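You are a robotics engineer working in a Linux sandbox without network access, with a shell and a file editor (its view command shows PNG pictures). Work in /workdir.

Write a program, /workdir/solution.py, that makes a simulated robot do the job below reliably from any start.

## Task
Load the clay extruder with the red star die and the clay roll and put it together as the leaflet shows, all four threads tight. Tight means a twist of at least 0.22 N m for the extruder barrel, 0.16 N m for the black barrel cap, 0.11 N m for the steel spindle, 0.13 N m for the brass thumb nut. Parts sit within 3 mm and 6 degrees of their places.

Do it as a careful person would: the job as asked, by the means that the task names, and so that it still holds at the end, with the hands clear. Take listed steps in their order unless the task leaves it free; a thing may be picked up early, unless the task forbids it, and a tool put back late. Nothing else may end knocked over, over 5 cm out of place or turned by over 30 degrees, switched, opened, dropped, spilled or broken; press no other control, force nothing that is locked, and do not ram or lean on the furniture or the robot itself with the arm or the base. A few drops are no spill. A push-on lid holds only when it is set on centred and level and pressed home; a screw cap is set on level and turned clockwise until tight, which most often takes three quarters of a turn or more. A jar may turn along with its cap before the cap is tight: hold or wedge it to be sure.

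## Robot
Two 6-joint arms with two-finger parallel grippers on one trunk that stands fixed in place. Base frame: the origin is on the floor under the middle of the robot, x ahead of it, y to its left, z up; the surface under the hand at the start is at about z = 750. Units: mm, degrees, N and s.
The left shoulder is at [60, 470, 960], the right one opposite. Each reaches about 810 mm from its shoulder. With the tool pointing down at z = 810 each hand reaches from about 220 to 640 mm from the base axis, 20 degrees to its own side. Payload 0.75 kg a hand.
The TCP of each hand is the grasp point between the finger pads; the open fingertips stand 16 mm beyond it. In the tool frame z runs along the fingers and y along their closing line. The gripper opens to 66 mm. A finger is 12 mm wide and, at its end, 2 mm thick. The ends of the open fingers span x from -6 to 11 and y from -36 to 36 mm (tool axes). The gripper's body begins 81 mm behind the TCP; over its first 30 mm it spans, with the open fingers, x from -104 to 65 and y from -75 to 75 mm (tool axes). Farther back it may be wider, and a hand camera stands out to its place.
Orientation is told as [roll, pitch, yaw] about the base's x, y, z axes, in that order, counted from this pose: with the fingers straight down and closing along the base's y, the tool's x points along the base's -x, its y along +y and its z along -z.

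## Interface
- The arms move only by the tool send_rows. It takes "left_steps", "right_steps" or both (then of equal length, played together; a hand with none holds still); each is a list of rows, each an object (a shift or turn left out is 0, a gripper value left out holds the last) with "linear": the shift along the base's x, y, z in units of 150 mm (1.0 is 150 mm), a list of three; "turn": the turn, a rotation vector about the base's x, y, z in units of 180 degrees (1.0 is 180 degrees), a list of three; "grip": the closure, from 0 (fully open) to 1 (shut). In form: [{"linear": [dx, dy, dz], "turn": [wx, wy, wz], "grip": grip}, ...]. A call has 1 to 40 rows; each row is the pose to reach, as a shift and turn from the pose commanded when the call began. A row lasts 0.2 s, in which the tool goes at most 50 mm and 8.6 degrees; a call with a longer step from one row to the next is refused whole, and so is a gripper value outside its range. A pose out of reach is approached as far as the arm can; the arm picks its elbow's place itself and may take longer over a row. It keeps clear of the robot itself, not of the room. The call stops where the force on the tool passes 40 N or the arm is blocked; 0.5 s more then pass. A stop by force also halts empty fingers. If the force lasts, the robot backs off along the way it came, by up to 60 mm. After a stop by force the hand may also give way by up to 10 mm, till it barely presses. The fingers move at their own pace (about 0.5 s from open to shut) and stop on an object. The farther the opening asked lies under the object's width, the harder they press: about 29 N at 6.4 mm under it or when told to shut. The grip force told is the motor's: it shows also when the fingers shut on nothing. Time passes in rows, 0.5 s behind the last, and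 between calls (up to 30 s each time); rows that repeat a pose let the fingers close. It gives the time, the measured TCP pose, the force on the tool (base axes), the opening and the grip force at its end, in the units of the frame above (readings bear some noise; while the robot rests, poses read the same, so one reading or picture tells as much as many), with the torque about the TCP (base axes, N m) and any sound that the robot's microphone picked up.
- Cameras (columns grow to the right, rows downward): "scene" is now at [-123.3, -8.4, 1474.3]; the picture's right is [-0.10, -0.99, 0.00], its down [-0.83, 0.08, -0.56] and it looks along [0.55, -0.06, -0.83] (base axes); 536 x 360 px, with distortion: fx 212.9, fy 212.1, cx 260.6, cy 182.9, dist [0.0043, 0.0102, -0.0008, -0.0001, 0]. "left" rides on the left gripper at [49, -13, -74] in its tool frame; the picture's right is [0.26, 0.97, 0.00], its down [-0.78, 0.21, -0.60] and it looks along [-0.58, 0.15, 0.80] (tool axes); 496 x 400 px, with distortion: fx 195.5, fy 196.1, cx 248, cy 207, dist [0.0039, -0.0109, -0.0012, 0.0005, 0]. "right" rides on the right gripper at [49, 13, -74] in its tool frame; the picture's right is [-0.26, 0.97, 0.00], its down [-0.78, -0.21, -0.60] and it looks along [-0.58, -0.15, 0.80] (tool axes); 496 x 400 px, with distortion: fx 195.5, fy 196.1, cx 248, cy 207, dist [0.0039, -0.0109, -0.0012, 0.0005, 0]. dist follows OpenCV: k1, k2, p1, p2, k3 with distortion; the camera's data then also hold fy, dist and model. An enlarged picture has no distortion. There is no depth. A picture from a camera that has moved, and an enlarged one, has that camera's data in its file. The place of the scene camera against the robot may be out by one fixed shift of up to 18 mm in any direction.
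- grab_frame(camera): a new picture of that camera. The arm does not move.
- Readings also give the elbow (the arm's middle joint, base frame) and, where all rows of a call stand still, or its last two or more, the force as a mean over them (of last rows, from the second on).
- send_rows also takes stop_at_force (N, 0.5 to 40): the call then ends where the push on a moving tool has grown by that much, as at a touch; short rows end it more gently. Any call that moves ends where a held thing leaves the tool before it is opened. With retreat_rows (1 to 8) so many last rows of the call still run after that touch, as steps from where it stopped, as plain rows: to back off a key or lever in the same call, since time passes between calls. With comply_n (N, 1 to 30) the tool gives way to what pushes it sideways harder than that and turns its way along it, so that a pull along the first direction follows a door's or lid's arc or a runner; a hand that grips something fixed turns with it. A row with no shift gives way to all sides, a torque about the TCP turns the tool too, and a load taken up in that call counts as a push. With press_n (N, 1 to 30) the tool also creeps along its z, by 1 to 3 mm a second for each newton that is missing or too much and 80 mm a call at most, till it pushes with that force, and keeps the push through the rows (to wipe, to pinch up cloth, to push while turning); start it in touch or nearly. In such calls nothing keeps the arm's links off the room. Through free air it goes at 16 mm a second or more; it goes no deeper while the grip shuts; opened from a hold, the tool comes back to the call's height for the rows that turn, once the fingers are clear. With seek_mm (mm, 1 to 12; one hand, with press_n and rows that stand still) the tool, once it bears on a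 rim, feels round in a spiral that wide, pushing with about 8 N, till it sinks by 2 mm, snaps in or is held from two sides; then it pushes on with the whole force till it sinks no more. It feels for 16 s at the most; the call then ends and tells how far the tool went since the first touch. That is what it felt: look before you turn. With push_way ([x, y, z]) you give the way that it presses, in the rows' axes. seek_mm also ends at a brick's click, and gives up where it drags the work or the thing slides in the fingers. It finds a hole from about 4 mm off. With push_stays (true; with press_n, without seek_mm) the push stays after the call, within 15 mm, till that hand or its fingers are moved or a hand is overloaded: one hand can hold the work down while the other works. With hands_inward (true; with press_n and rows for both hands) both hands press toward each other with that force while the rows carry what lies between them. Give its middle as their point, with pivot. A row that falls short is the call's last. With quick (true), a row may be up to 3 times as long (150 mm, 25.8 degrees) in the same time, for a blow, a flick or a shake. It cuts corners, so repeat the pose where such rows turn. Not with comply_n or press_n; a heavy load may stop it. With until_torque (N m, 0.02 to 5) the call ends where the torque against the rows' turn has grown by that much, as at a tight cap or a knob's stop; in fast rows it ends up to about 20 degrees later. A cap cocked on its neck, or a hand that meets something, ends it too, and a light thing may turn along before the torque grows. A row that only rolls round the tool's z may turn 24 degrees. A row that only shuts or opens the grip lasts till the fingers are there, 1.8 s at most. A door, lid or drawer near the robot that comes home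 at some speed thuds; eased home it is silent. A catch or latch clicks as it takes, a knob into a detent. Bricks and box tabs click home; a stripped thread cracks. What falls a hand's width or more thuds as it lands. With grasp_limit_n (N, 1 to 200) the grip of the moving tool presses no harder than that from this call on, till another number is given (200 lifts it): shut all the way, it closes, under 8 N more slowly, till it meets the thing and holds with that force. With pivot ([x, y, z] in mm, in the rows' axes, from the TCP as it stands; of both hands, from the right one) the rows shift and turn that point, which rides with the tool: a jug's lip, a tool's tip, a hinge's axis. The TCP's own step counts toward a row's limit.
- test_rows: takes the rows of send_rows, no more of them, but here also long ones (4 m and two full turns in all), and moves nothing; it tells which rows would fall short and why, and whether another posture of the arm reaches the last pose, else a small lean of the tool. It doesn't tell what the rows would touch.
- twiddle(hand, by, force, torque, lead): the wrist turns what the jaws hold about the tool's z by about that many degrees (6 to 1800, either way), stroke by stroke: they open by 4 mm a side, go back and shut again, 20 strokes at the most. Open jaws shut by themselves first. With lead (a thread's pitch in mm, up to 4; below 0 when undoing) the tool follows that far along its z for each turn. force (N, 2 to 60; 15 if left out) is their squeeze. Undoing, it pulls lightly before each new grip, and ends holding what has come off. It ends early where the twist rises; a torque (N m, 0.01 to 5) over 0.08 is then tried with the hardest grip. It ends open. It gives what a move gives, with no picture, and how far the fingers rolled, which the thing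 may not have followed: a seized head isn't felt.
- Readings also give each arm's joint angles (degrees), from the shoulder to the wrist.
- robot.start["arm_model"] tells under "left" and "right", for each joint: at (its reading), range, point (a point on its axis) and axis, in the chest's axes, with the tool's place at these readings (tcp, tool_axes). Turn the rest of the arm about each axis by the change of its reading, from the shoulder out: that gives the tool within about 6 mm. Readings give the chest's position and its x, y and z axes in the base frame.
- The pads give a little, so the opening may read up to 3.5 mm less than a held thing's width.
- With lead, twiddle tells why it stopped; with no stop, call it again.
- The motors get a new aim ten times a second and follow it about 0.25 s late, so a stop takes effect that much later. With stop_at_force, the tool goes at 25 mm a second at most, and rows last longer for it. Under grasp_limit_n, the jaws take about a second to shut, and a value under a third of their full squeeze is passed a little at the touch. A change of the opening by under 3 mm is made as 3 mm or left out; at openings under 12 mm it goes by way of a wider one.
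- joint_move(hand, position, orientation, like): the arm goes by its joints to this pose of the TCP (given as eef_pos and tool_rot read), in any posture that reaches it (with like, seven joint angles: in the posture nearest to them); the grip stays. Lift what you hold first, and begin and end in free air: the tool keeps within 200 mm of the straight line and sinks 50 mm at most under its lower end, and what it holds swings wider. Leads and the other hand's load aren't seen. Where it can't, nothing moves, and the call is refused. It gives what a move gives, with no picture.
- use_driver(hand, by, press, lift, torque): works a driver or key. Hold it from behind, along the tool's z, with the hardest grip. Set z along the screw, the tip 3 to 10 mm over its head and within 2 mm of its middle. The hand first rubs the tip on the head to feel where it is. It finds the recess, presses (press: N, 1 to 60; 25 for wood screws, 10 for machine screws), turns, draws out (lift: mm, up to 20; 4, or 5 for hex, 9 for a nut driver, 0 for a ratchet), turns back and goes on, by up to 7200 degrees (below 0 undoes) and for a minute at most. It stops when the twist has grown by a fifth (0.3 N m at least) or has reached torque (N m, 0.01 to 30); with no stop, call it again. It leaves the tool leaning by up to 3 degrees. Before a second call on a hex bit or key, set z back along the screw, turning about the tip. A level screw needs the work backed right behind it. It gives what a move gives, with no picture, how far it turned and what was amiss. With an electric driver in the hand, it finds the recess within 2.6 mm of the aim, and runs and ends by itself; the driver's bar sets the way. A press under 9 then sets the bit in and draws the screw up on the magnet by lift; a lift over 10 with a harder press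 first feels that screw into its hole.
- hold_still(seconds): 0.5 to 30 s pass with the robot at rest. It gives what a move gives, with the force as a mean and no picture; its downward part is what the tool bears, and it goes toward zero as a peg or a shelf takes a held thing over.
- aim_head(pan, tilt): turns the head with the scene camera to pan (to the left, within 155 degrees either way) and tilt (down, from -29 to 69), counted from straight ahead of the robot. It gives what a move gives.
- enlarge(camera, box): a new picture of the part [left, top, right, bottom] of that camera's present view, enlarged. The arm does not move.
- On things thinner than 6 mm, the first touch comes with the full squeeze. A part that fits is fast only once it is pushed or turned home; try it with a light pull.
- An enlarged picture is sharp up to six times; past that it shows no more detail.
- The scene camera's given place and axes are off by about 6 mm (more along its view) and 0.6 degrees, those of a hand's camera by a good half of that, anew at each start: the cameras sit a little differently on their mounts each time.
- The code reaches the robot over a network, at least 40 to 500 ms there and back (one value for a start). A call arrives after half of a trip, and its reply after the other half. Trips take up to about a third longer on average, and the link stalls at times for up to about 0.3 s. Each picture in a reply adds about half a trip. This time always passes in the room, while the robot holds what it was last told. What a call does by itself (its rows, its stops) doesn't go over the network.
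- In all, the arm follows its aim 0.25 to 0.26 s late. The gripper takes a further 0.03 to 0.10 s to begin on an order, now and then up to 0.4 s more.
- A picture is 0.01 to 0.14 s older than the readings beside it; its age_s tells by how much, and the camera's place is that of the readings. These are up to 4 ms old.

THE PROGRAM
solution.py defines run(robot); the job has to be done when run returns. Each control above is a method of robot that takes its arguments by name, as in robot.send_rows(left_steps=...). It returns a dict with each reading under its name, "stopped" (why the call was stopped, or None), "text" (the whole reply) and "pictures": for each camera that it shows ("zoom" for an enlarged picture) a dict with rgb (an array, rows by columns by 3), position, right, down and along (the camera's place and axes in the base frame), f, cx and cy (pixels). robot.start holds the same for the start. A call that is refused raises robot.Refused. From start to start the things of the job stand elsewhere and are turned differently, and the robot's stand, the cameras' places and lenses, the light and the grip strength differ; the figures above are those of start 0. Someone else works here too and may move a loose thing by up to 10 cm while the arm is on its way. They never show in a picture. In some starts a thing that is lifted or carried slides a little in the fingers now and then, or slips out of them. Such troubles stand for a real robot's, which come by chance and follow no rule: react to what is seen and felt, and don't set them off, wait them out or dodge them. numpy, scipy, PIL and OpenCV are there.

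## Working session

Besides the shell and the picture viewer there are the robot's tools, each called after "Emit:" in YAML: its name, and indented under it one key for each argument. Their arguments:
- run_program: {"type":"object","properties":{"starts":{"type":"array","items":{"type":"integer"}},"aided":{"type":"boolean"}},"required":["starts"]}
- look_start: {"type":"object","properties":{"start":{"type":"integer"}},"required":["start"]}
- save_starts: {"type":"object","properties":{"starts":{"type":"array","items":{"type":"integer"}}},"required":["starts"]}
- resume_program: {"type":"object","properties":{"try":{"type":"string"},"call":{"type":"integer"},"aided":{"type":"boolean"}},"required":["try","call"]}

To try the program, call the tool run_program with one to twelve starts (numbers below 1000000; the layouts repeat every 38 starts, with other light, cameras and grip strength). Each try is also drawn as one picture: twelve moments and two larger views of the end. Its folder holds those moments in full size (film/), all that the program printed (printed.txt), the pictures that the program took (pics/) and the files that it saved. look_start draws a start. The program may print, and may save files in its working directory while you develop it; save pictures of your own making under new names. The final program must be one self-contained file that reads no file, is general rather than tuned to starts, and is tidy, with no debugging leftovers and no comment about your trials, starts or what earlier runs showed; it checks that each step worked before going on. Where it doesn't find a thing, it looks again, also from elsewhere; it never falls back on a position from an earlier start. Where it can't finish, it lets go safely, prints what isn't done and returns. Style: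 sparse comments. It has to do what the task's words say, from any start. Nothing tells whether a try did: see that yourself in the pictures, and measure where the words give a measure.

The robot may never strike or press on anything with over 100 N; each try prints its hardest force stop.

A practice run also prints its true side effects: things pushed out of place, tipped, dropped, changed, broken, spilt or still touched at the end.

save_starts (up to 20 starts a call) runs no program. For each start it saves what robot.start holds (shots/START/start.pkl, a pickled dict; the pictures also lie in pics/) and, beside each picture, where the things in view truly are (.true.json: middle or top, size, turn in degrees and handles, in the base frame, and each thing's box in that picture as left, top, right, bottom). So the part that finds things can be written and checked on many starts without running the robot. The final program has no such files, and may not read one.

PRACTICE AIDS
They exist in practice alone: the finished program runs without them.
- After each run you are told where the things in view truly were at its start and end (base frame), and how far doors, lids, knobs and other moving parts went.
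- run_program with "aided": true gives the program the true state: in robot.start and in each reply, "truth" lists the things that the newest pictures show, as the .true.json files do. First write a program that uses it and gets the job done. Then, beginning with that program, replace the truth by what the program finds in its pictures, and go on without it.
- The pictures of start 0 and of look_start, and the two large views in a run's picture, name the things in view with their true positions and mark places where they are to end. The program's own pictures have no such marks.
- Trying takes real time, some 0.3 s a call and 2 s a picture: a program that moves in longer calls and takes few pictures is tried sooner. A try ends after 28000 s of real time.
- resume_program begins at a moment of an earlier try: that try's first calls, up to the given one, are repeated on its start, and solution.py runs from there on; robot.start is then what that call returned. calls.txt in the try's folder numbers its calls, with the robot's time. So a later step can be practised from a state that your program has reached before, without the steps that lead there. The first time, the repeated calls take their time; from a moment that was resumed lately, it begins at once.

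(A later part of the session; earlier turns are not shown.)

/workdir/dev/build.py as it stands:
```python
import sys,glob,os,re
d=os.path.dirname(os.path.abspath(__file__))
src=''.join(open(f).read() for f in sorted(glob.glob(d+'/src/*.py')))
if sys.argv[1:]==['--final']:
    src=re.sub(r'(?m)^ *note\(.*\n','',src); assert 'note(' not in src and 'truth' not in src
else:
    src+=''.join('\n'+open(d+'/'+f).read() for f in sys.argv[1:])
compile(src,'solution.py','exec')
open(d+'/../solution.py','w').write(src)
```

```bash
cd /workdir/dev; cat src/80_job.py
```

```text
# ---------------------------------------------------------------- the job

class Step:
    """Heights are those of the part's foot over the stand's: where it enters, is let go and ends.

    Fingers that come within `rim` of the axis land on the host."""

    def __init__(self, kind, host, focus, entry, rest, seat, turns=0, torque=0.0, twists=(), rim=0.0):
        self.kind, self.host, self.focus, self.rim = kind, host, block_corners(*focus), rim
        self.entry, self.rest, self.seat = entry, rest, seat
        self.turns, self.torque, self.twists = turns, torque, twists
        self.period = 90 if kind is HANDLE else kind.period


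LEANS = (0, -15, 15, -28, -40, -52, -62, -75, -90)
STEPS = [Step(DIE, STAND, (-22, 22, -22, 22, 0, 19), 74, 66, 66, rim=23),
         Step(BARREL, DIE, (-20, 20, -20, 20, 65, 93), 84, 68, 62.2, 3, 0.22, grips(52, 13, 7, LEANS)),
         Step(CLAY, BARREL, (-15, 15, -15, 15, 50, 57), 154, 115, 84, rim=23),
         Step(PISTON, BARREL, (-15, 15, -15, 15, 10, 25), 154, 141.5, 140),
         Step(CAP, BARREL, (-25, 25, -25, 25, 18, 41), 154, 149, 143, 3, 0.16, grips(48, 18, 9, LEANS)),
         Step(SPINDLE, CAP, (-16, 16, -16, 16, 36, 73), 183, 170.6, 164.6, 4, 0.11, grips(30, 43, 6, LEANS)),
         Step(HANDLE, SPINDLE, (-56, 56, -12, 12, 0, 13), 236.5, 213.5, 213.5),
         Step(NUT, SPINDLE, (-14, 14, -14, 14, 0, 14), 236.5, 231, 225, 6, 0.13, grips(27, 7.5, 5, LEANS)),
         Step(SLIDE, STAND, (-56, 56, -28, 28, 0, 17), 21, 12, 12)]
FOCUS = {STAND: block_corners(-35, 35, -30, 30, 55, 76), **{step.kind: step.focus for step in STEPS}}
STANDING = (0.2, 0.2, 2.5, 4, 4, 0.5)
RAILS = block_corners(-62, 62, -62, 62, 0, 22)
SLIDE_END = pose((0, -15, 0), (0, 0, 90))
SLIDE_WAYS = (((-80, 28), (-80, 8), (-45, 8), (-12, 8), (0, 0)), ((-98, 28), (-98, 15), (-45, 15), (7, 15), (0, 0)))


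def hues(view, T):
    """The log ratios red/green and green/blue over a patch round this pose."""
    return tones(view.sample(view.project(carry(T, plane_grid((9, 9), 1.0, 0.0)))))[1:]


def groping(count, height):
    """Moves (x, y, z, twist) for a part caught at that height: a hop to the next spot of a spiral, and a rub there."""
    x, y = 1.05 * np.sqrt(count - 1) * np.array([np.cos(2.4 * count), np.sin(2.4 * count)])
    hop = [(x, y, height + z, 0) for z in (4, 4, 2, 0, -2)] if count > 1 else []
    turns = np.linspace(0, 2 * np.pi, 17)[1:]
    sway = 2.5 * np.sqrt(np.abs(np.sin(turns / 2)))
    z, twist = max(height - 4.5, -4), min(3 + count, 6)
    return hop + [(x + r * np.cos(1.5 * a), y + r * np.sin(1.5 * a), z, twist * np.sin(2 * a))
                  for r, a in zip(sway, turns)]


class Job(Hands):
    def __init__(self, robot):
        super().__init__(robot)
        self.square = self.to_turn = 0.0
        self.free_torques, self.tried, self.unseen = [], [], []

    def goal(self, kind, height):
        return self.room.places[STAND] @ shift(z=height) @ (SLIDE_END if kind is SLIDE else spin(2, self.square))

    def turned(self, tools, angle, centre=None):
        centre = self.room.places[STAND][:3, 3] if centre is None else centre
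        return pose(centre) @ spin(2, angle) @ pose(-centre) @ tools

    # ------------------------------------------------------------ planning

    def placings(self, arm, grip, step):
        """How the arm can bring a part in this grip to its place, or None."""
        solids = self.room.obstacles(arm, [step.kind], parked=True)
        places = self.goal(step.kind, step.rest) @ spin(2, np.arange(0, 360, step.period or 6))
        tools = places @ grip.tool
        if step.kind is SLIDE:
            paths = np.array([[T @ shift(x, 0, z) @ grip.tool for x, z in way] for T, way in zip(places, SLIDE_WAYS)])
            return self.stance(arm, grip, np.concatenate([paths, raised_by(tools, 8, 30)[:, None]], 1), solids, (0, 5))
        paths = np.stack([shift(z=step.entry - step.rest + 18) @ tools, tools, raised_by(tools, 20, 40)], 1)
        twisting = awkwardness(arm.postures(self.turned(tools, -45))).min(-1) if step.turns else 0.0
        return self.stance(arm, grip, paths, solids, 0.5 * np.minimum(twisting, 4))

    def ways_to_pick(self, place, choices):
        """(cost, stance) for each of the choices (cost, arm, grip) that can take a thing there, best first."""
        ways = [(cost, self.pickings(arm, grip, place)) for cost, arm, grip in choices]
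        return sorted([(cost + stance.cost, stance) for cost, stance in ways if stance], key=first)

    def plan(self, step):
        """How to take the part, and where to put it down first if it cannot go straight to its place."""
        kind, place = step.kind, self.room.places[step.kind]
        anyhow = [(grip.cost + self.tried.count((arm, grip)), arm, grip) for arm in self.arms for grip in kind.grips]
        placings = [(cost, self.placings(arm, grip, step)) for cost, arm, grip in anyhow if grip not in kind.spare]
        finals = sorted([(cost + 2 * s.cost, s.arm, s.grip) for cost, s in placings if s], key=first)
        if not finals:
            raise Trouble(f"neither hand can put the {kind.name} in its place")
        best = min([(cost, stance, None) for cost, stance in self.ways_to_pick(place, finals)],
                   key=first, default=(np.inf, None, None))
        firsts = self.ways_to_pick(place, anyhow)[:8] if best[0] > finals[0][0] + 9 else []
        for extra, between in self.restings(kind) if firsts else ():
            downs = self.ways_to_pick(between, [(cost + extra + 4, s.arm, s.grip) for cost, s in firsts])
            if downs and downs[0][0] + finals[0][0] + 1 < best[0]:
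                cost, down = downs[0]
                nexts = self.ways_to_pick(between, finals[:6])
                cost += nexts[0][0] if nexts else 60
                if cost < best[0]:
                    best = (cost, next(s for _, s in firsts if (s.arm, s.grip) == (down.arm, down.grip)), down)
        if best[1] is None:
            raise Trouble(f"neither hand can take the {kind.name}")
        note("plan", kind, best[0], finals[0][0], best[1].arm.name, best[1].grip.pitch, best[1].grip.tool[:3, 3], best[2] and best[2].tools[-1][:3, 3])
        return best[1:]

    def strokes(self, step):
        """The arm and grip with the longest easy stroke: a stance whose poses run clockwise."""
        best = None
        for arm, grip in itertools.product(self.arms, step.twists):
            solids = self.room.obstacles(arm, [step.kind], parked=True)
            tools = self.goal(step.kind, step.seat) @ spin(2, -np.arange(0, 360, 5)) @ grip.tool
            high = shift(z=step.rest - step.seat) @ tools
            postures = [arm.postures(T).swapaxes(0, 1) for T in (tools, high, raised_by(high, 20, 40))]
            for q, upper, away in zip(*postures):
                cost = np.maximum.reduce([awkwardness(q), awkwardness(upper), awkwardness(away)])
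                cost[~(np.abs(np.roll(q, -1, 0) - q).max(1) < 14)] = np.inf
                good = np.isfinite(cost)
                if good.any():
                    cost[good] += np.where(self.room.arm_gaps(arm, q[good], grip.opening, solids) > 0.5, 0, np.inf)
                for count in (25, 19, 15, 11, 8, 6):
                    runs = (np.arange(72)[:, None] + np.arange(count)) % 72
                    total = cost[runs].max(1) + grip.cost / 2 + 45 / count + self.tried.count((arm, grip))
                    if total.min() < (np.inf if best is None else best.cost):
                        run = runs[total.argmin()]
                        best = Stance(arm, grip, total.min(), tools[run], q[run])
        if best is None:
            raise Trouble(f"neither hand can turn the {step.kind.name}")
        note("strokes", best.arm.name, best.grip.pitch, best.cost, 5 * len(best.tools) - 5, best.joints[0], best.joints[-1])
        return best

    # ------------------------------------------------------------ looking at the assembly

    def find_axis(self, arm, kind, near):
        """Looks at a part of the assembly and moves the whole to where that is seen."""
        self.viewpoint(arm, kind, FOCUS[kind], near)
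        place, middle = self.room.places[kind], FOCUS[kind].mean(0)
        support, seen = self.look(arm, kind, [place], 7, FOCUS[kind]).find(kind.shape, [place], 7, STANDING)
        if support < 0.45:
            raise Trouble(f"the {kind.name} is not where it should be")
        self.move_assembly(shift(*(carry(seen, middle) - carry(place, middle))[:2]))

    def find_rails(self, arm, near):
        """Fits the stand's foot, and makes sure at which end of the rails the stop is."""
        self.viewpoint(arm, STAND, RAILS, near)
        stand = self.room.places[STAND]
        look = self.look(arm, STAND, [stand], 9, RAILS)
        support, seen = look.find(STAND.shape, [stand @ spin(2, yaw) for yaw in (0, -2, 2, -4, 4)], 7, STANDING)
        if support < 0.45:
            raise Trouble("the stand's rails are not to be seen")
        self.move_assembly(seen @ inv(stand))
        if self.perched is None and faces_back(look.view, look.screens, seen):
            self.room.places[STAND] = seen @ spin(2, 180)
            raise Trouble("the stand faces the other way")

    def find_square(self, arm):
        """Sees how the spindle's square is turned."""
        look = self.look(arm, SPINDLE, [self.room.places[SPINDLE]], 2, SQUARE.corners)
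        _, place = look.fit(SPINDLE.shape, self.room.places[SPINDLE], (0.2, 0.2, 0.2, 1, 1, 1), (1.5, 0.8, 0.45))
        fits = [look.fit(SQUARE, place @ spin(2, yaw), (0.1, 0.1, 8, 0.6, 0.6, 0.6), (1, 0.6, 0.4, 0.25, 0.25))
                for yaw in range(0, 90, 6)]
        support, seen = max(fits, key=first)
        note("square", support, wrap(heading((inv(self.goal(SPINDLE, 0)) @ seen)[:3, 0]), 90), heading(seen[:3, 0]), truth(self, SPINDLE))
        if support > 0.6:
            self.square += wrap(heading((inv(self.goal(SPINDLE, 0)) @ seen)[:3, 0]), 90)

    def find_slide(self):
        """(support, pose) of the slide near the rails, by what it hides of the stand and the board."""
        place = self.room.places[STAND]
        look = self.look(self.head, STAND, [place], 25, RAILS)
        look.screens = self.room.things([STAND, SLIDE])
        view, stand = look.view, look.find(STAND.shape, [place], 5, STANDING)[1]
        points = carry(stand, plane_grid((70, 115), 1.0, 13.0)).reshape(-1, 3)
        on_board = (np.abs(carry(inv(self.board.frame), points)[:, :2]) < BOARD_HALF - 12).all(1)
        points = points[on_board & in_sight(view, points, look.screens + [(STAND.shape, stand)])]
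        pale = view.sample(view.project(points)[None], paints(view.rgb, self.board.colour(view))["pale"])[0]

        def covered(T):
            return pale[SLIDE.shape.hides(carry(inv(T), points), carry(inv(T), view.eye), -0.6)]

        seen = stand @ shift(z=12) @ SLIDE_END
        along, aside = [shift(x) for x in range(-45, 10)], [shift(y=y) for y in range(-8, 9)]
        turns, finely = spin(2, np.arange(-12, 12.1, 1.5)), [shift(x / 2) for x in range(-8, 9)]
        for moves in (along, turns, aside, turns, aside, finely):
            seen = max((seen @ move for move in moves), key=lambda T: np.sum(covered(T) - 0.4))
        return covered(seen).sum() / max(len(covered(seen)), 500), place @ inv(stand) @ seen

    def seen_in_place(self, step):
        """(support, pose) of a part on the assembly by the scene camera; clay and piston are told by colour alone."""
        kind, goal = step.kind, self.goal(step.kind, step.seat)
        if kind is SLIDE:
            return self.find_slide()
        if kind in (CLAY, PISTON):
            barrel = self.room.places[BARREL]
            red, yellow = hues(self.look(self.head, BARREL, [barrel], 0).view, barrel @ shift(z=92))
            return np.mean((yellow > red / 4) & (yellow < red) if kind is CLAY else yellow >= red), goal
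        goal = self.room.places[kind] if kind in self.built else goal
        turns = range(0, kind.period or 1, 5)
        guesses = [goal @ pose((0, 0, z), (0, 0, yaw)) for z in (0, -2, 2, 4, 6, 8, 10, 12) for yaw in turns]
        look = self.look(self.head, kind, guesses, 5)
        support, seen = look.find(kind.shape, guesses, 1.5, (0.5, 0.5, 3, 0.7, 0.7, 2))
        return support * np.mean(hues(look.view, seen @ shift(z=18))[0] > 0.3) if kind is DIE else support, seen

    def check_not_fallen(self, kind, found):
        """A part that should be in its place but is clearly found elsewhere is loose again."""
        note("fallen?", kind, found[0])
        if found[0] > 0.6:
            self.built.remove(kind)
            self.room.places[kind] = found[1]
            raise Trouble(f"the {kind.name} did not stay in its place")

    def inspect(self, step):
        """Checks that a part which the hand has left is in its place."""
        kind = step.kind
        self.survey()
        support, seen = self.seen_in_place(step)
        off = inv(self.goal(kind, step.seat)) @ seen
        note("inspect", kind, support, off[:3, 3], heading(off[:, 0]), truth(self, kind))
        askew = kind is SLIDE and (not -3.3 < off[0, 3] < 4 or abs(off[1, 3]) > 3.5 or abs(heading(off[:, 0])) > 6)
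        if support < 0.5:
            self.check_not_fallen(kind, self.seek(kind))
            self.unseen.append(kind)
        elif askew or off[2, 3] > {DIE: 5.5, HANDLE: 6.5}.get(kind, np.inf):
            self.built.remove(kind)
            self.room.places[kind], self.perched = seen, kind
            raise Trouble(f"the {kind.name} is not seated")

    def take_stock(self, step):
        """After a mishap the part may have fallen off its place, or into it."""
        kind, survey = step.kind, self.survey()
        if kind in self.built:
            self.check_not_fallen(kind, survey.find(kind))
        elif kind is not self.perched and survey.scores.get(kind, 0.0) < 0.6:
            support, seen = self.seen_in_place(step)
            note("in place?", kind, support)
            if support > 0.66:
                self.count_in(step, seen if kind is HANDLE else self.goal(kind, step.seat))

    def count_in(self, step, place):
        self.built.append(step.kind)
        self.room.places[step.kind] = place @ shift(z=step.seat - (inv(self.room.places[STAND]) @ place)[2, 3])
        self.to_turn, self.free_torques = 360.0 * step.turns, []

    # ------------------------------------------------------------ putting in

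    def placing(self, arm, grip, step):
        stance = self.placings(arm, grip, step)
        if stance is None:
            raise Trouble(f"the {step.kind.name} cannot be put in place as it is held")
        return stance

    def fetch(self, step):
        """Takes the part in a grip in which it can go in, by way of the board if need be; gives the arm."""
        kind = step.kind
        for _ in range(4):
            score = self.survey().scores.get(kind, 0.0)
            if kind is not self.perched and score < (0.55 if len(self.tried) > 1 else 0.3):
                score, place = self.seek(kind)
                if score < 0.35:
                    raise Trouble(f"the {kind.name} is nowhere to be seen")
                self.room.places[kind] = place
            taking, down = self.plan(step)
            self.tried.append((taking.arm, taking.grip))
            if down is None and kind is SLIDE:
                self.make_way(taking.arm)
                self.find_rails(taking.arm, self.placing(taking.arm, taking.grip, step).joints[0])
            self.pick(taking)
            if down is None:
                return taking.arm
            self.put_down(down)
        raise Trouble(f"no good grip on the {kind.name} was found")

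    def bring(self, arm, step):
        """Takes the held part to just before its place; gives the tool's poses on the way in."""
        if step.kind is not SLIDE:
            self.find_axis(arm, step.host, self.placing(arm, arm.held, step).joints[0])
        if step.kind is HANDLE:
            self.find_square(arm)
        stance = self.placing(arm, arm.held, step)
        note("placing", stance.cost, stance.joints[1])
        self.go(arm, stance.joints[0])
        self.check_hold(arm)
        return stance.tools[:-1] @ inv(stance.grip.tool) @ arm.held.tool

    def insert(self, arm, tool, depth):
        """Lowers the held part by `depth` to the tool's pose, groping where it catches; gives that pose as felt."""
        foot = inv(arm.held.tool)[:3, 3]

        def off():
            return carry(arm.tool, foot) - carry(tool, foot)

        for above, stride in ((8, 6), (4, 3)):
            if off()[2] > depth + above + 1:
                arm.line(nudged(tool, (0, 0, depth + above)), stride)
        arm.settle(nudged(tool, (0, 0, depth + 2.5)), 0.9, foot)
        note("over", off(), turn_between(tool, arm.tool))
        catches, lowest = 0, off()[2]
        home, inside = min(depth / 4, 3), 4 if arm.held.kind is HANDLE else max(depth - 5, 4)
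        while lowest > 1.2 and catches < (1 if lowest < home else 2 if lowest < 2.5 else 4 if lowest < inside else 14):
            if catches:
                moves = groping(catches, lowest)
            else:
                moves = [(0, 0, z, 0) for z in np.linspace(lowest, max(lowest - 7, -3), 4)[1:]]
            arm.trace([nudged(tool, move[:3], move[3] * UP, carry(tool, foot)) for move in moves])
            note("down", catches, off(), turn_between(tool, arm.tool), arm.reading("force"))
            if off()[2] > max(lowest - 1.5, 1.2):
                catches += 1
                continue
            lowest = off()[2]
            if catches:
                tool = nudged(tool, off() * [0.8, 0.8, 0], turn_between(tool, arm.tool) * UP, carry(tool, foot))
            catches = 0
        return tool

    @staticmethod
    def let_settle(arm):
        """Opens the fingers for a moment, so that the part lies flat on what is under it."""
        arm.relax()
        arm.follow([arm.width + 7, 0])
        if not arm.held.fits(arm.width):
            raise Trouble(f"the fingers lost the {arm.held.kind.name}")

    def push_slide(self, arm, way):
        """Takes the slide in just over the rails, sets it down and pushes it to the stop midway between them."""
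        stand, foot = self.room.places[STAND], inv(arm.held.tool)[:3, 3]
        aside, onward = stand[:3, 0], stand[:3, 1]
        for T in way[1:3]:
            arm.line(T, 7)
            arm.settle(T, 1.8, foot, 0.5)
        arm.line(way[3], 8)
        lift = way[3][2, 3] - way[4][2, 3]
        tool = self.insert(arm, nudged(way[3], -lift * UP), lift - 3.5)
        self.let_settle(arm)
        reached = steer = 0.0
        for pushed in range(0, 30, 4):
            shares = np.r_[np.linspace(0, 1, 9)[1:], 1]
            sways = steer + 1.5 * np.sin(2 * np.pi * shares) * (pushed < 8)
            arm.trace([nudged(tool, (pushed + 4 * share) * onward + sway * aside - 2 * UP)
                       for share, sway in zip(shares, sways)])
            before, reached = reached, (arm.tool - tool)[:3, 3] @ onward
            steer = np.clip(steer - 0.9 * (inv(stand) @ arm.carried)[0, 3], -3.5, 3.5)
            note("slide", pushed + 4, reached, (inv(self.room.places[STAND]) @ arm.carried)[:3, 3], arm.reading("force"), truth(self, SLIDE))
            if pushed and reached < min(before + 1.5, pushed - 1.5):
                break
        arm.trace(2 * [nudged(tool, (reached + 4.5) * onward + steer * aside - UP)])
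        return way[-1]

    def is_in(self, arm, step, goal, depth):
        """Whether the part in the fingers has gone far enough to be let go."""
        if step.kind is not SLIDE:
            self.measure_hold(arm, 0.22)
        off = inv(goal) @ arm.carried
        tilt = angle_between(off[:3, 2], UP)
        note("rest", off[:3, 3], tilt, truth(self, step.kind))
        if step.kind is SLIDE and abs(off[0, 3]) > 10:
            return False
        return off[2, 3] < np.clip(0.48 * depth, 3.5, 6) and tilt < 11 and arm.held.fits(arm.width)

    def put_in(self, arm, step):
        kind = step.kind
        for _ in range(3):
            way, depth = self.bring(arm, step), step.entry - step.rest
            fingers = carry(arm.held.tool, hand_points(arm.width)[0])
            short = depth - fingers[norm(fingers[:, :2]) < step.rim, 2].min(initial=depth)
            note("short", short)
            if kind is SLIDE:
                tool = self.push_slide(arm, way)
            else:
                tool = self.insert(arm, shift(z=short) @ way[-1], depth - short)
                arm.relax()
            goal = tool @ inv(arm.held.tool)
            if self.is_in(arm, step, goal, depth - short):
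                break
            for T in way[-2::-1]:
                arm.line(T, 8)
        else:
            raise Trouble(f"the {kind.name} does not go in")
        width, middle = arm.width + 9 if kind is PISTON else arm.held.opening, carry(arm.carried, kind.shape.middle)
        arm.held = None
        self.count_in(step, goal)
        if step.turns:
            self.room.places[kind] = goal
            self.start_thread(arm, middle)
        elif kind is SLIDE:
            arm.grip(width)
        self.let_go(arm, width)

    # ------------------------------------------------------------ screwing

    def swing_path(self, arm, q, tool, start, end, centre=None):
        """Postures for the tool turned about the assembly's axis, as far as the arm can follow."""
        path = []
        for T in self.turned(tool, np.linspace(start, end, int(abs(end - start) / 7.6) + 2)[1:], centre):
            last, q = q, arm.posture_near(T, q)
            if not (np.isfinite(awkwardness(q)) and np.abs(q - last).max() < 30):
                break
            path.append(q)
        return path or [arm.joints]

    def start_thread(self, arm, centre):
        """Turns the part a little in the grip that brought it, as far as there is room."""
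        before = arm.tool
        path = [arm.joints] + self.swing_path(arm, arm.joints, shift(z=-2) @ before, 0, -75, centre)
        gaps = self.room.arm_gaps(arm, path, arm.width + 16, self.room.obstacles(arm, self.built))
        arm.follow(path[:np.r_[gaps < min(gaps[0] - 1, 4), True].argmax()])
        self.to_turn += turn_between(before, arm.tool)[2]

    def thread_height(self, step):
        return step.seat + (step.rest - step.seat) * max(self.to_turn, 0) / (360 * step.turns)

    def screw(self, step):
        """Long strokes while the thread is known to run free, then short steps till the twist is felt."""
        kind, stance = step.kind, self.strokes(step)
        arm, grip, span = stance.arm, stance.grip, 5.0 * (len(stance.tools) - 1)
        self.tried.append((arm, grip))
        self.make_way(arm)
        arm.grip(grip.opening)
        start = inv(self.goal(kind, step.seat)) @ stance.tools[0]
        self.room.places[kind] = self.goal(kind, self.thread_height(step))
        self.find_axis(arm, kind, stance.joints[0])
        tool = self.room.places[kind] @ start
        self.go(arm, arm.line_path(raised_by(tool, 20, 40), stance.joints[0], 99)[-1])
        arm.line(raised_by(tool, 3, 3), 8)
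        arm.settle(tool, 2.0, upright=0.6)
        angle, lift, felt = 0.0, 0.0, [0.0, 0.0]
        while self.to_turn > -25 or not self.tight(step, felt):
            if self.to_turn < -500:
                self.to_turn = 0.0
                raise Trouble(f"the {kind.name} does not get tight")
            turn = min(self.to_turn - 20, span) if self.to_turn > 40 and felt[-1] < step.torque else 10.0
            path = []
            if angle == 0 or angle + turn > span:
                tool = self.goal(kind, self.thread_height(step) + lift) @ start
                path = self.swing_path(arm, arm.joints, tool, -angle, 0)
                path, angle = [grip.opening] + path + path[-1:] + [0], 0.0
            q = path[-2] if path else arm.joints
            turning = self.swing_path(arm, q, shift(z=-1.5) @ tool, -angle, -angle - turn)
            arm.follow(path + turning + 2 * turning[-1:])
            if not grip.fits(arm.width):
                raise Trouble(f"the {kind.name} is not between the fingers")
            angle, self.to_turn = angle + turn, self.to_turn - turn
            if path:
                lift = np.clip(lift - 0.4 * (arm.tool - self.goal(kind, self.thread_height(step)) @ start)[2, 3], -5, 5)
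            torque = arm.reading("ft_torque")[2]
            felt.append(torque - np.median(self.free_torques) if len(self.free_torques) > 2 else 0.0)
            if felt[-1] < 0.4 * step.torque + 0.03:
                self.free_torques.append(torque)
            note("stroke", self.to_turn, arm.width, torque, felt[-1], (arm.tool - self.turned(self.goal(kind, self.thread_height(step)) @ start, -angle))[:3, 3], truth(self, kind, arm.name) if self.to_turn < 25 else "")
        arm.grip(grip.opening)
        self.let_go(arm, grip.opening)
        self.to_turn, self.room.places[kind] = 0.0, self.goal(kind, step.seat)
        if kind is SPINDLE:
            self.find_axis(arm, kind, arm.joints)
            self.find_square(arm)

    @staticmethod
    def tight(step, felt):
        """Whether the last torques, less the arm's own friction, show a tight thread."""
        needed = step.torque
        return (felt[-1] > 2 * needed + 0.15 or (len(felt) > 5 and np.mean(felt[-4:]) > needed + 0.04)
                or (len(felt) > 12 and np.mean(felt[-10:]) > 0.6 * needed and max(felt[-10:]) > needed + 0.03))

    def finish(self, step):
        """Does a step, anew after each mishap."""
        def attempt(again):
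            if again:
                self.free_hands()
                self.take_stock(step)
            if step.kind not in self.built:
                self.put_in(self.fetch(step), step)
            if step.turns:
                self.screw(step)
            self.inspect(step)

        self.tried = []
        retrying(attempt, range(9))


def run(robot):
    job, to_do = Job(robot), list(STEPS)
    try:
        job.get_ready()
        while to_do:
            job.finish(to_do[0])
            del to_do[0]
        if job.unseen:
            print(f"All steps were made, but not seen in place: {', '.join(kind.name for kind in job.unseen)}.")
        else:
            print("The extruder is loaded and put together.")
    except Trouble as trouble:
        print(f"Stopped, because {trouble}. Not done: {', '.join(step.kind.name for step in to_do)}.")
    if job.room is not None:
        with contextlib.suppress(Trouble):
            job.free_hands()
```

```bash
cd /workdir/dev; cp -r src src_v9; python3 build.py hooks.py dev.py t15.py; cat t15.py; cat /tmp/sl.py; cat sum.sh
```

```text
import traceback
_note=note
def note(*a):
    if a[0]=='TROUBLE': a=a+('/'.join(f"{f.name}" for f in traceback.extract_tb(a[1].__traceback__)[2:]),type(a[1]).__name__)
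    _note(*a)
_init,_finish,_ready=Job.__init__,Job.finish,Job.get_ready
def _i(self,robot): JOB[0]=self; _init(self,robot)
def _f(self,step):
    note('absent',step.kind,self.seen_in_place(step)[0])
    _finish(self,step); save(self,step.kind.name.split()[-1])
def _g(self): _ready(self); save(self,'start')
Job.__init__,Job.finish,Job.get_ready=_i,_f,_g
_run=run
def run(robot):
    _run(robot); h=JOB[0]; note('END',*[truth(h,s.kind) for s in STEPS])
import glob,re,numpy as np,sys
rows=[]
for f in sorted(sum([glob.glob(f'/workdir/runs/{p}_start*/log.txt') for p in sys.argv[1:]],[])):
    L=open(f).read().split('\n')
    sl=[l for l in L if re.match(r'\S+ slide \d',l)]
    end=[l for l in L if ' END ' in l]; ins=[l for l in L if 'inspect catch' in l]
    if not sl or not end: continue
    est=[float(x) for x in re.search(r'\[(.*?)\]',sl[-1]).group(1).split()]
    m=re.findall(r'T\((-?\d+),(-?\d+)\) z\S+ yaw(-?\d+)',end[-1])[-1]; x,y,yaw=map(int,m)
    a=np.radians(yaw); ax=np.array([np.cos(a),np.sin(a)]); on=np.array([-ax[1],ax[0]])
    if on@[x,y]>0: ax,on=-ax,-on
    i=[float(x) for x in re.search(r'\[(.*?)\]',ins[-1]).group(1).split()]
    rows.append((est[0],ax@[x,y],-i[1],est[1],on@[x,y]))
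R=np.array(rows); np.set_printoptions(precision=1,suppress=True,linewidth=220)
print('est',R[:,0]); print('true',R[:,1]); print('head',R[:,2]); print('along',R[:,4]); print(R.mean(0),R.std(0),np.corrcoef(R[:,:3].T)[1], np.hypot(R[:,1],R[:,4]+15).max())
#!/bin/bash
# sum.sh RUNPREFIX : troubles and end line of every start
cd /workdir/runs; for d in $1_start*; do echo "== $d $(tail -1 $d/printed.txt | cut -c1-60)"; grep -E "TROUBLE" $d/log.txt | cut -c1-150 | sed 's/; the commanded.*one//' | head -${N:-12}; done
```

Emit:
run_program:
  starts: [127,121,87,132]
  aided: true

```text
start 127: the program ran to its end; ended at 1479 s after 1121 calls; force stops 1, the hardest at 40 N; side effects: none; picture: runs/041_start127/film.png
truly, at the start (base frame, mm): extruder stand middle [514.0, 102.0, 797.0], turned -73.0 degrees; red star die middle [445.0, 347.0, 769.0], turned -68.0 degrees; red clay roll middle [457.0, -95.0, 788.0], turned 14.0 degrees; brass piston middle [340.0, 249.0, 772.0], turned -41.0 degrees; orange handle bar middle [437.0, -291.0, 766.0], turned 162.0 degrees; white catch slide middle [360.0, -40.0, 768.0], turned -94.0 degrees; extruder barrel middle [517.0, 365.0, 783.0], turned 100.0 degrees; black barrel cap middle [388.0, -127.0, 780.0], turned 175.0 degrees; steel spindle middle [584.0, -288.0, 775.0], turned -19.0 degrees; brass thumb nut middle [475.0, -157.0, 766.0], turned -70.0 degrees; blue round die middle [345.0, 190.0, 769.0], turned -90.0 degrees; yellow square die middle [345.0, 340.0, 769.0], turned -90.0 degrees; extruder ware board middle [440.0, 30.0, 763.0], turned -90.0 degrees
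truly, at the end (base frame, mm): extruder stand middle [515.0, 101.0, 797.0], turned -74.0 degrees; orange handle bar middle [515.0, 101.0, 979.0], turned -11.0 degrees; white catch slide middle [498.0, 98.0, 780.0], turned 106.0 degrees; extruder barrel middle [515.0, 101.0, 868.0], turned 166.0 degrees; black barrel cap middle [515.0, 101.0, 923.0], turned -169.0 degrees; steel spindle middle [515.0, 101.0, 960.0], turned -106.0 degrees; brass thumb nut middle [515.0, 101.0, 991.0], turned -26.0 degrees; yellow square die middle [345.0, 340.0, 769.0], turned -90.0 degrees; blue round die middle [345.0, 190.0, 769.0], turned -90.0 degrees
Setback: the left arm: stopped in row 23 (left hand): the force on the tool passed its limit at 40 N (the readings are from after the stop); the commanded pose is now the measured one.
All steps were made, but not seen in place: red star die, clay roll.

start 121: the program ran to its end; ended at 1388 s after 857 calls; force stops 0; side effects: none; picture: runs/041_start121/film.png
truly, at the start (base frame, mm): extruder stand middle [477.0, -37.0, 797.0], turned 77.0 degrees; red star die middle [397.0, 293.0, 769.0], turned -37.0 degrees; red clay roll middle [557.0, 253.0, 788.0], turned -156.0 degrees; brass piston middle [315.0, 140.0, 772.0], turned 31.0 degrees; orange handle bar middle [303.0, -239.0, 766.0], turned -104.0 degrees; white catch slide middle [467.0, 196.0, 768.0], turned 94.0 degrees; extruder barrel middle [408.0, 380.0, 783.0], turned 118.0 degrees; black barrel cap middle [553.0, -291.0, 780.0], turned 174.0 degrees; steel spindle middle [537.0, -173.0, 775.0], turned 115.0 degrees; brass thumb nut middle [387.0, -188.0, 766.0], turned -34.0 degrees; blue round die middle [335.0, 196.0,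 769.0], turned -89.0 degrees; yellow square die middle [333.0, 346.0, 769.0], turned -89.0 degrees; extruder ware board middle [432.0, 37.0, 763.0], turned -89.0 degrees; extruder leaflet middle [731.0, 47.0, 883.0], turned -96.0 degrees
truly, at the end (base frame, mm): extruder stand middle [477.0, -36.0, 797.0], turned 76.0 degrees; red star die middle [477.0, -36.0, 835.0], turned 154.0 degrees; red clay roll middle [478.0, -36.0, 872.0], turned -101.0 degrees; orange handle bar middle [477.0, -36.0, 979.0], turned 58.0 degrees; white catch slide middle [492.0, -39.0, 780.0], turned -104.0 degrees; extruder barrel middle [477.0, -36.0, 868.0], turned 77.0 degrees; black barrel cap middle [477.0, -36.0, 923.0], turned 135.0 degrees; steel spindle middle [477.0, -36.0, 960.0], turned -123.0 degrees; brass thumb nut middle [477.0, -36.0, 991.0], turned -180.0 degrees; yellow square die middle [333.0, 347.0, 769.0], turned -89.0 degrees; blue round die middle [335.0, 197.0, 769.0], turned -89.0 degrees
The extruder is loaded and put together.

start 87: the program ran to its end; ended at 1265 s after 886 calls; force stops 0; side effects: none; picture: runs/041_start87/film.png
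truly, at the start (base frame, mm): extruder stand middle [442.0, -337.0, 797.0], turned -169.0 degrees; red star die middle [458.0, 114.0, 769.0], turned 125.0 degrees; red clay roll middle [274.0, -90.0, 788.0], turned 94.0 degrees; brass piston middle [405.0, 185.0, 772.0], turned -35.0 degrees; orange handle bar middle [312.0, -177.0, 766.0], turned -77.0 degrees; white catch slide middle [344.0, 45.0, 768.0], turned -152.0 degrees; extruder barrel middle [545.0, 257.0, 783.0], turned 90.0 degrees; black barrel cap middle [485.0, -217.0, 780.0], turned -106.0 degrees; steel spindle middle [375.0, -151.0, 775.0], turned 139.0 degrees; brass thumb nut middle [376.0, -222.0, 766.0], turned -6.0 degrees; blue round die middle [331.0, 138.0, 769.0], turned -89.0 degrees; extruder ware board middle [428.0, -21.0, 763.0], turned -89.0 degrees; yellow square die middle [330.0, 288.0, 769.0], turned -89.0 degrees
truly, at the end (base frame, mm): extruder stand middle [441.0, -336.0, 797.0], turned -169.0 degrees; red star die middle [440.0, -336.0, 835.0], turned -47.0 degrees; red clay roll middle [441.0, -335.0, 872.0], turned 51.0 degrees; brass piston middle [440.0, -336.0, 912.0], turned 17.0 degrees; orange handle bar middle [441.0, -336.0, 979.0], turned -141.0 degrees; white catch slide middle [438.0, -322.0, 780.0], turned 11.0 degrees; extruder barrel middle [441.0, -336.0, 868.0], turned -170.0 degrees; black barrel cap middle [441.0, -336.0, 923.0], turned -122.0 degrees; steel spindle middle [441.0, -336.0, 960.0], turned -145.0 degrees; brass thumb nut middle [441.0, -336.0, 991.0], turned -38.0 degrees; yellow square die middle [330.0, 288.0, 769.0], turned -89.0 degrees; blue round die middle [331.0, 138.0, 769.0], turned -89.0 degrees
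Setback: the right arm: stopped in row 7 (right hand): the held thing left the tool; the commanded pose is now the measured one.
The extruder is loaded and put together.

start 132: the program ran to its end; ended at 1232 s after 824 calls; force stops 0; side effects: none; picture: runs/041_start132/film.png
truly, at the start (base frame, mm): extruder stand middle [550.0, -20.0, 797.0], turned -90.0 degrees; red star die middle [453.0, 166.0, 769.0], turned -61.0 degrees; red clay roll middle [492.0, 323.0, 788.0], turned -90.0 degrees; brass piston middle [509.0, 265.0, 772.0], turned -100.0 degrees; orange handle bar middle [441.0, -226.0, 766.0], turned -35.0 degrees; white catch slide middle [402.0, -102.0, 768.0], turned -13.0 degrees; extruder barrel middle [402.0, 37.0, 783.0], turned 78.0 degrees; black barrel cap middle [683.0, -302.0, 770.0], turned -156.0 degrees; steel spindle middle [344.0, -282.0, 775.0], turned -4.0 degrees; brass thumb nut middle [453.0, -318.0, 766.0], turned -12.0 degrees; blue round die middle [395.0, 140.0, 769.0], turned -90.0 degrees; yellow square die middle [395.0, 290.0, 769.0], turned -90.0 degrees; extruder ware board middle [490.0, -20.0, 763.0], turned -90.0 degrees
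truly, at the end (base frame, mm): extruder stand middle [552.0, -20.0, 797.0], turned -91.0 degrees; red star die middle [552.0, -20.0, 835.0], turned 27.0 degrees; red clay roll middle [551.0, -19.0, 872.0], turned 135.0 degrees; brass piston middle [552.0, -19.0, 912.0], turned 137.0 degrees; orange handle bar middle [552.0, -20.0, 979.0], turned 1.0 degrees; white catch slide middle [537.0, -20.0, 780.0], turned -92.0 degrees; extruder barrel middle [552.0, -20.0, 868.0], turned 102.0 degrees; black barrel cap middle [552.0, -20.0, 923.0], turned -102.0 degrees; steel spindle middle [552.0, -20.0, 960.0], turned -90.0 degrees; brass thumb nut middle [552.0, -20.0, 991.0], turned 8.0 degrees; yellow square die middle [395.0, 291.0, 769.0], turned -90.0 degrees; blue round die middle [395.0, 141.0, 769.0], turned -90.0 degrees
The extruder is loaded and put together.
```

```bash
cd /workdir/dev; ./sum.sh 041; python3 /tmp/sl.py 041; grep -nE "inspect|absent|TROUBLE|fallen|rest |END|plan " ../runs/041_start127/log.txt | cut -c1-260
```

```text
== 041_start121 The extruder is loaded and put together.
== 041_start127 All steps were made, but not seen in place: red star die, cl
951|1303 TROUBLE the left arm: stopped in row 23 (left hand): the force on the tool passed its limit at 40 N (the readings are from after the stop); t
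== 041_start132 The extruder is loaded and put together.
== 041_start87 The extruder is loaded and put together.
287|390 TROUBLE the right arm: stopped in row 7 (right hand): the held thing left the tool fetch/pick/lift
est [-0.8  1.8 -1.7 -0.1]
true [ 0.7 -1.8  0.5  0.3]
head [-0. -1. -0. -0.]
along [-15.3 -17.2 -15.  -14.3]
[ -0.2  -0.1  -0.2 -15.9 -15.4] [1.3 1.  0.4 3.2 1.1] [-0.9  1.   1. ] 2.8194277873227125
30:87|128 absent red star die 0.0
32:95|128 plan red star die 3.75 2.16 left -15 [-2.22  0.   26.29] None
53:128|170 rest [-0.75 -0.12  2.3 ] 0.4 T(0,0) z67-85 yaw39 tilt0
56:142|177 inspect red star die 0.2 [ 0.12 -0.11 -0.43] 30.0 T(0,0) z66-84 yaw39 tilt0
62:238|230 fallen? red star die 0.38
65:239|230 absent barrel 0.35
67:248|243 plan barrel 4.48 3.1 left -90 [-6.   0.  52.5] None
90:293|295 rest [0.13 0.42 1.66] 0.37 T(0,0) z68-161 yaw-178 tilt0
111:344|411 inspect barrel 0.98 [0.43 0.44 1.66] -0.0 T(0,0) z62-155 yaw174 tilt0
113:345|411 absent clay roll 0.0
115:353|411 plan clay roll 6.0 2.26 left -40 [-5.2   0.   59.65] None
136:389|461 rest [-0.19  0.74  1.9 ] 0.7 T(1,-1) z115-171 yaw37 tilt0
138:403|468 inspect clay roll 0.49 [-0.  0.  0.] 0.0 T(-1,1) z84-140 yaw37 tilt0
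144:499|520 fallen? clay roll 0.25
146:500|520 absent piston 0.0
148:509|530 plan piston 5.75 3.37 left 15 [ 3.47  0.   30.96] None
165:542|570 rest [-0.8   0.68  3.5 ] 3.96 T(0,-1) z140-164 yaw171 tilt0
167:556|578 inspect piston 0.98 [-0.  0.  0.] 0.0 T(0,0) z140-164 yaw171 tilt0
170:557|578 absent barrel cap 0.21
172:565|578 plan barrel cap 7.43 3.32 left -40 [-3.27  0.   31.35] None
191:599|631 rest [-0.58 -0.04  0.99] 0.2 T(0,0) z149-189 yaw-162 tilt0
212:647|742 inspect barrel cap 0.99 [0.46 0.88 0.28] -0.0 T(0,0) z143-183 yaw-168 tilt0
215:648|742 absent spindle 0.21
217:656|742 plan spindle 7.33 3.4 right -90 [-8.   0.  45.5] None
238:694|797 rest [ 2.06 -0.13  1.64] 3.16 T(-1,-3) z170-244 yaw-104 tilt5
265:756|946 inspect spindle 0.92 [-0.06 -0.87 -0.26] 33.85 T(0,0) z165-236 yaw-105 tilt0
268:757|946 absent handle bar 0.42
270:765|946 plan handle bar 13.33 3.98 right 15 [ 3.47  0.   18.96] [323.    96.53 778.96]
281:797|987 plan handle bar 5.42 3.98 left 28 [ 6.2   0.   18.65] None
300:834|1030 rest [ 0.9   0.17 -0.84] 3.05 T(1,0) z211-227 yaw-16 tilt2
303:848|1038 inspect handle bar 0.84 [0.02 0.09 0.52] -90.12 T(1,0) z213-225 yaw-16 tilt0
306:849|1038 absent thumb nut 0.28
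308:857|1038 plan thumb nut 11.97 3.76 right 0 [-0.   0.  18.5] [ 323.  -125.   778.5]
319:888|1090 plan thumb nut 5.79 3.76 left -28 [-4.13  0.   20.25] None
333:919|1128 rest [-0.19  0.7   0.31] 0.22 T(0,0) z231-244 yaw-26 tilt0
357:951|1303 TROUBLE the left arm: stopped in row 23 (left hand): the force on the tool passed its limit at 40 N (the readings are from after the stop); the commanded pose is now the measured one screw/follow/check Trouble
359:963|1310 fallen? thumb nut 0.18
378:1011|1361 inspect thumb nut 0.84 [ 1.47 -2.46  1.85] -0.0 T(0,0) z225-238 yaw-27 tilt0
381:1012|1361 absent catch slide 0.3153253
383:1020|1361 plan catch slide 12.65 4.57 right 0 [-0.  0. 20.] [323.  -0. 780.]
394:1051|1401 plan catch slide 6.92 4.57 left -40 [-51.84   0.    22.91] None
418:1096|1462 rest [-3.05  0.7   0.87] 0.1 T(-17,-3) z12-29 yaw107 tilt0
421:1112|1473 inspect catch slide 0.9989592 [-2.  1. -0.] 0.0 T(-17,-3) z12-28 yaw106 tilt0
423:1121|1473 END unseen T(0,0) z62-155 yaw166 tilt0 T(-1,1) z84-140 yaw37 tilt0 T(0,0) z140-164 yaw170 tilt0 T(0,0) z143-183 yaw-169 tilt0 T(0,0) z165-236 yaw-106 tilt0 T(0,0) z213-225 yaw-11 tilt0 T(0,0) z225-238 yaw-26 tilt0 T(-17,-3) z12-28 yaw106 tilt0
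```

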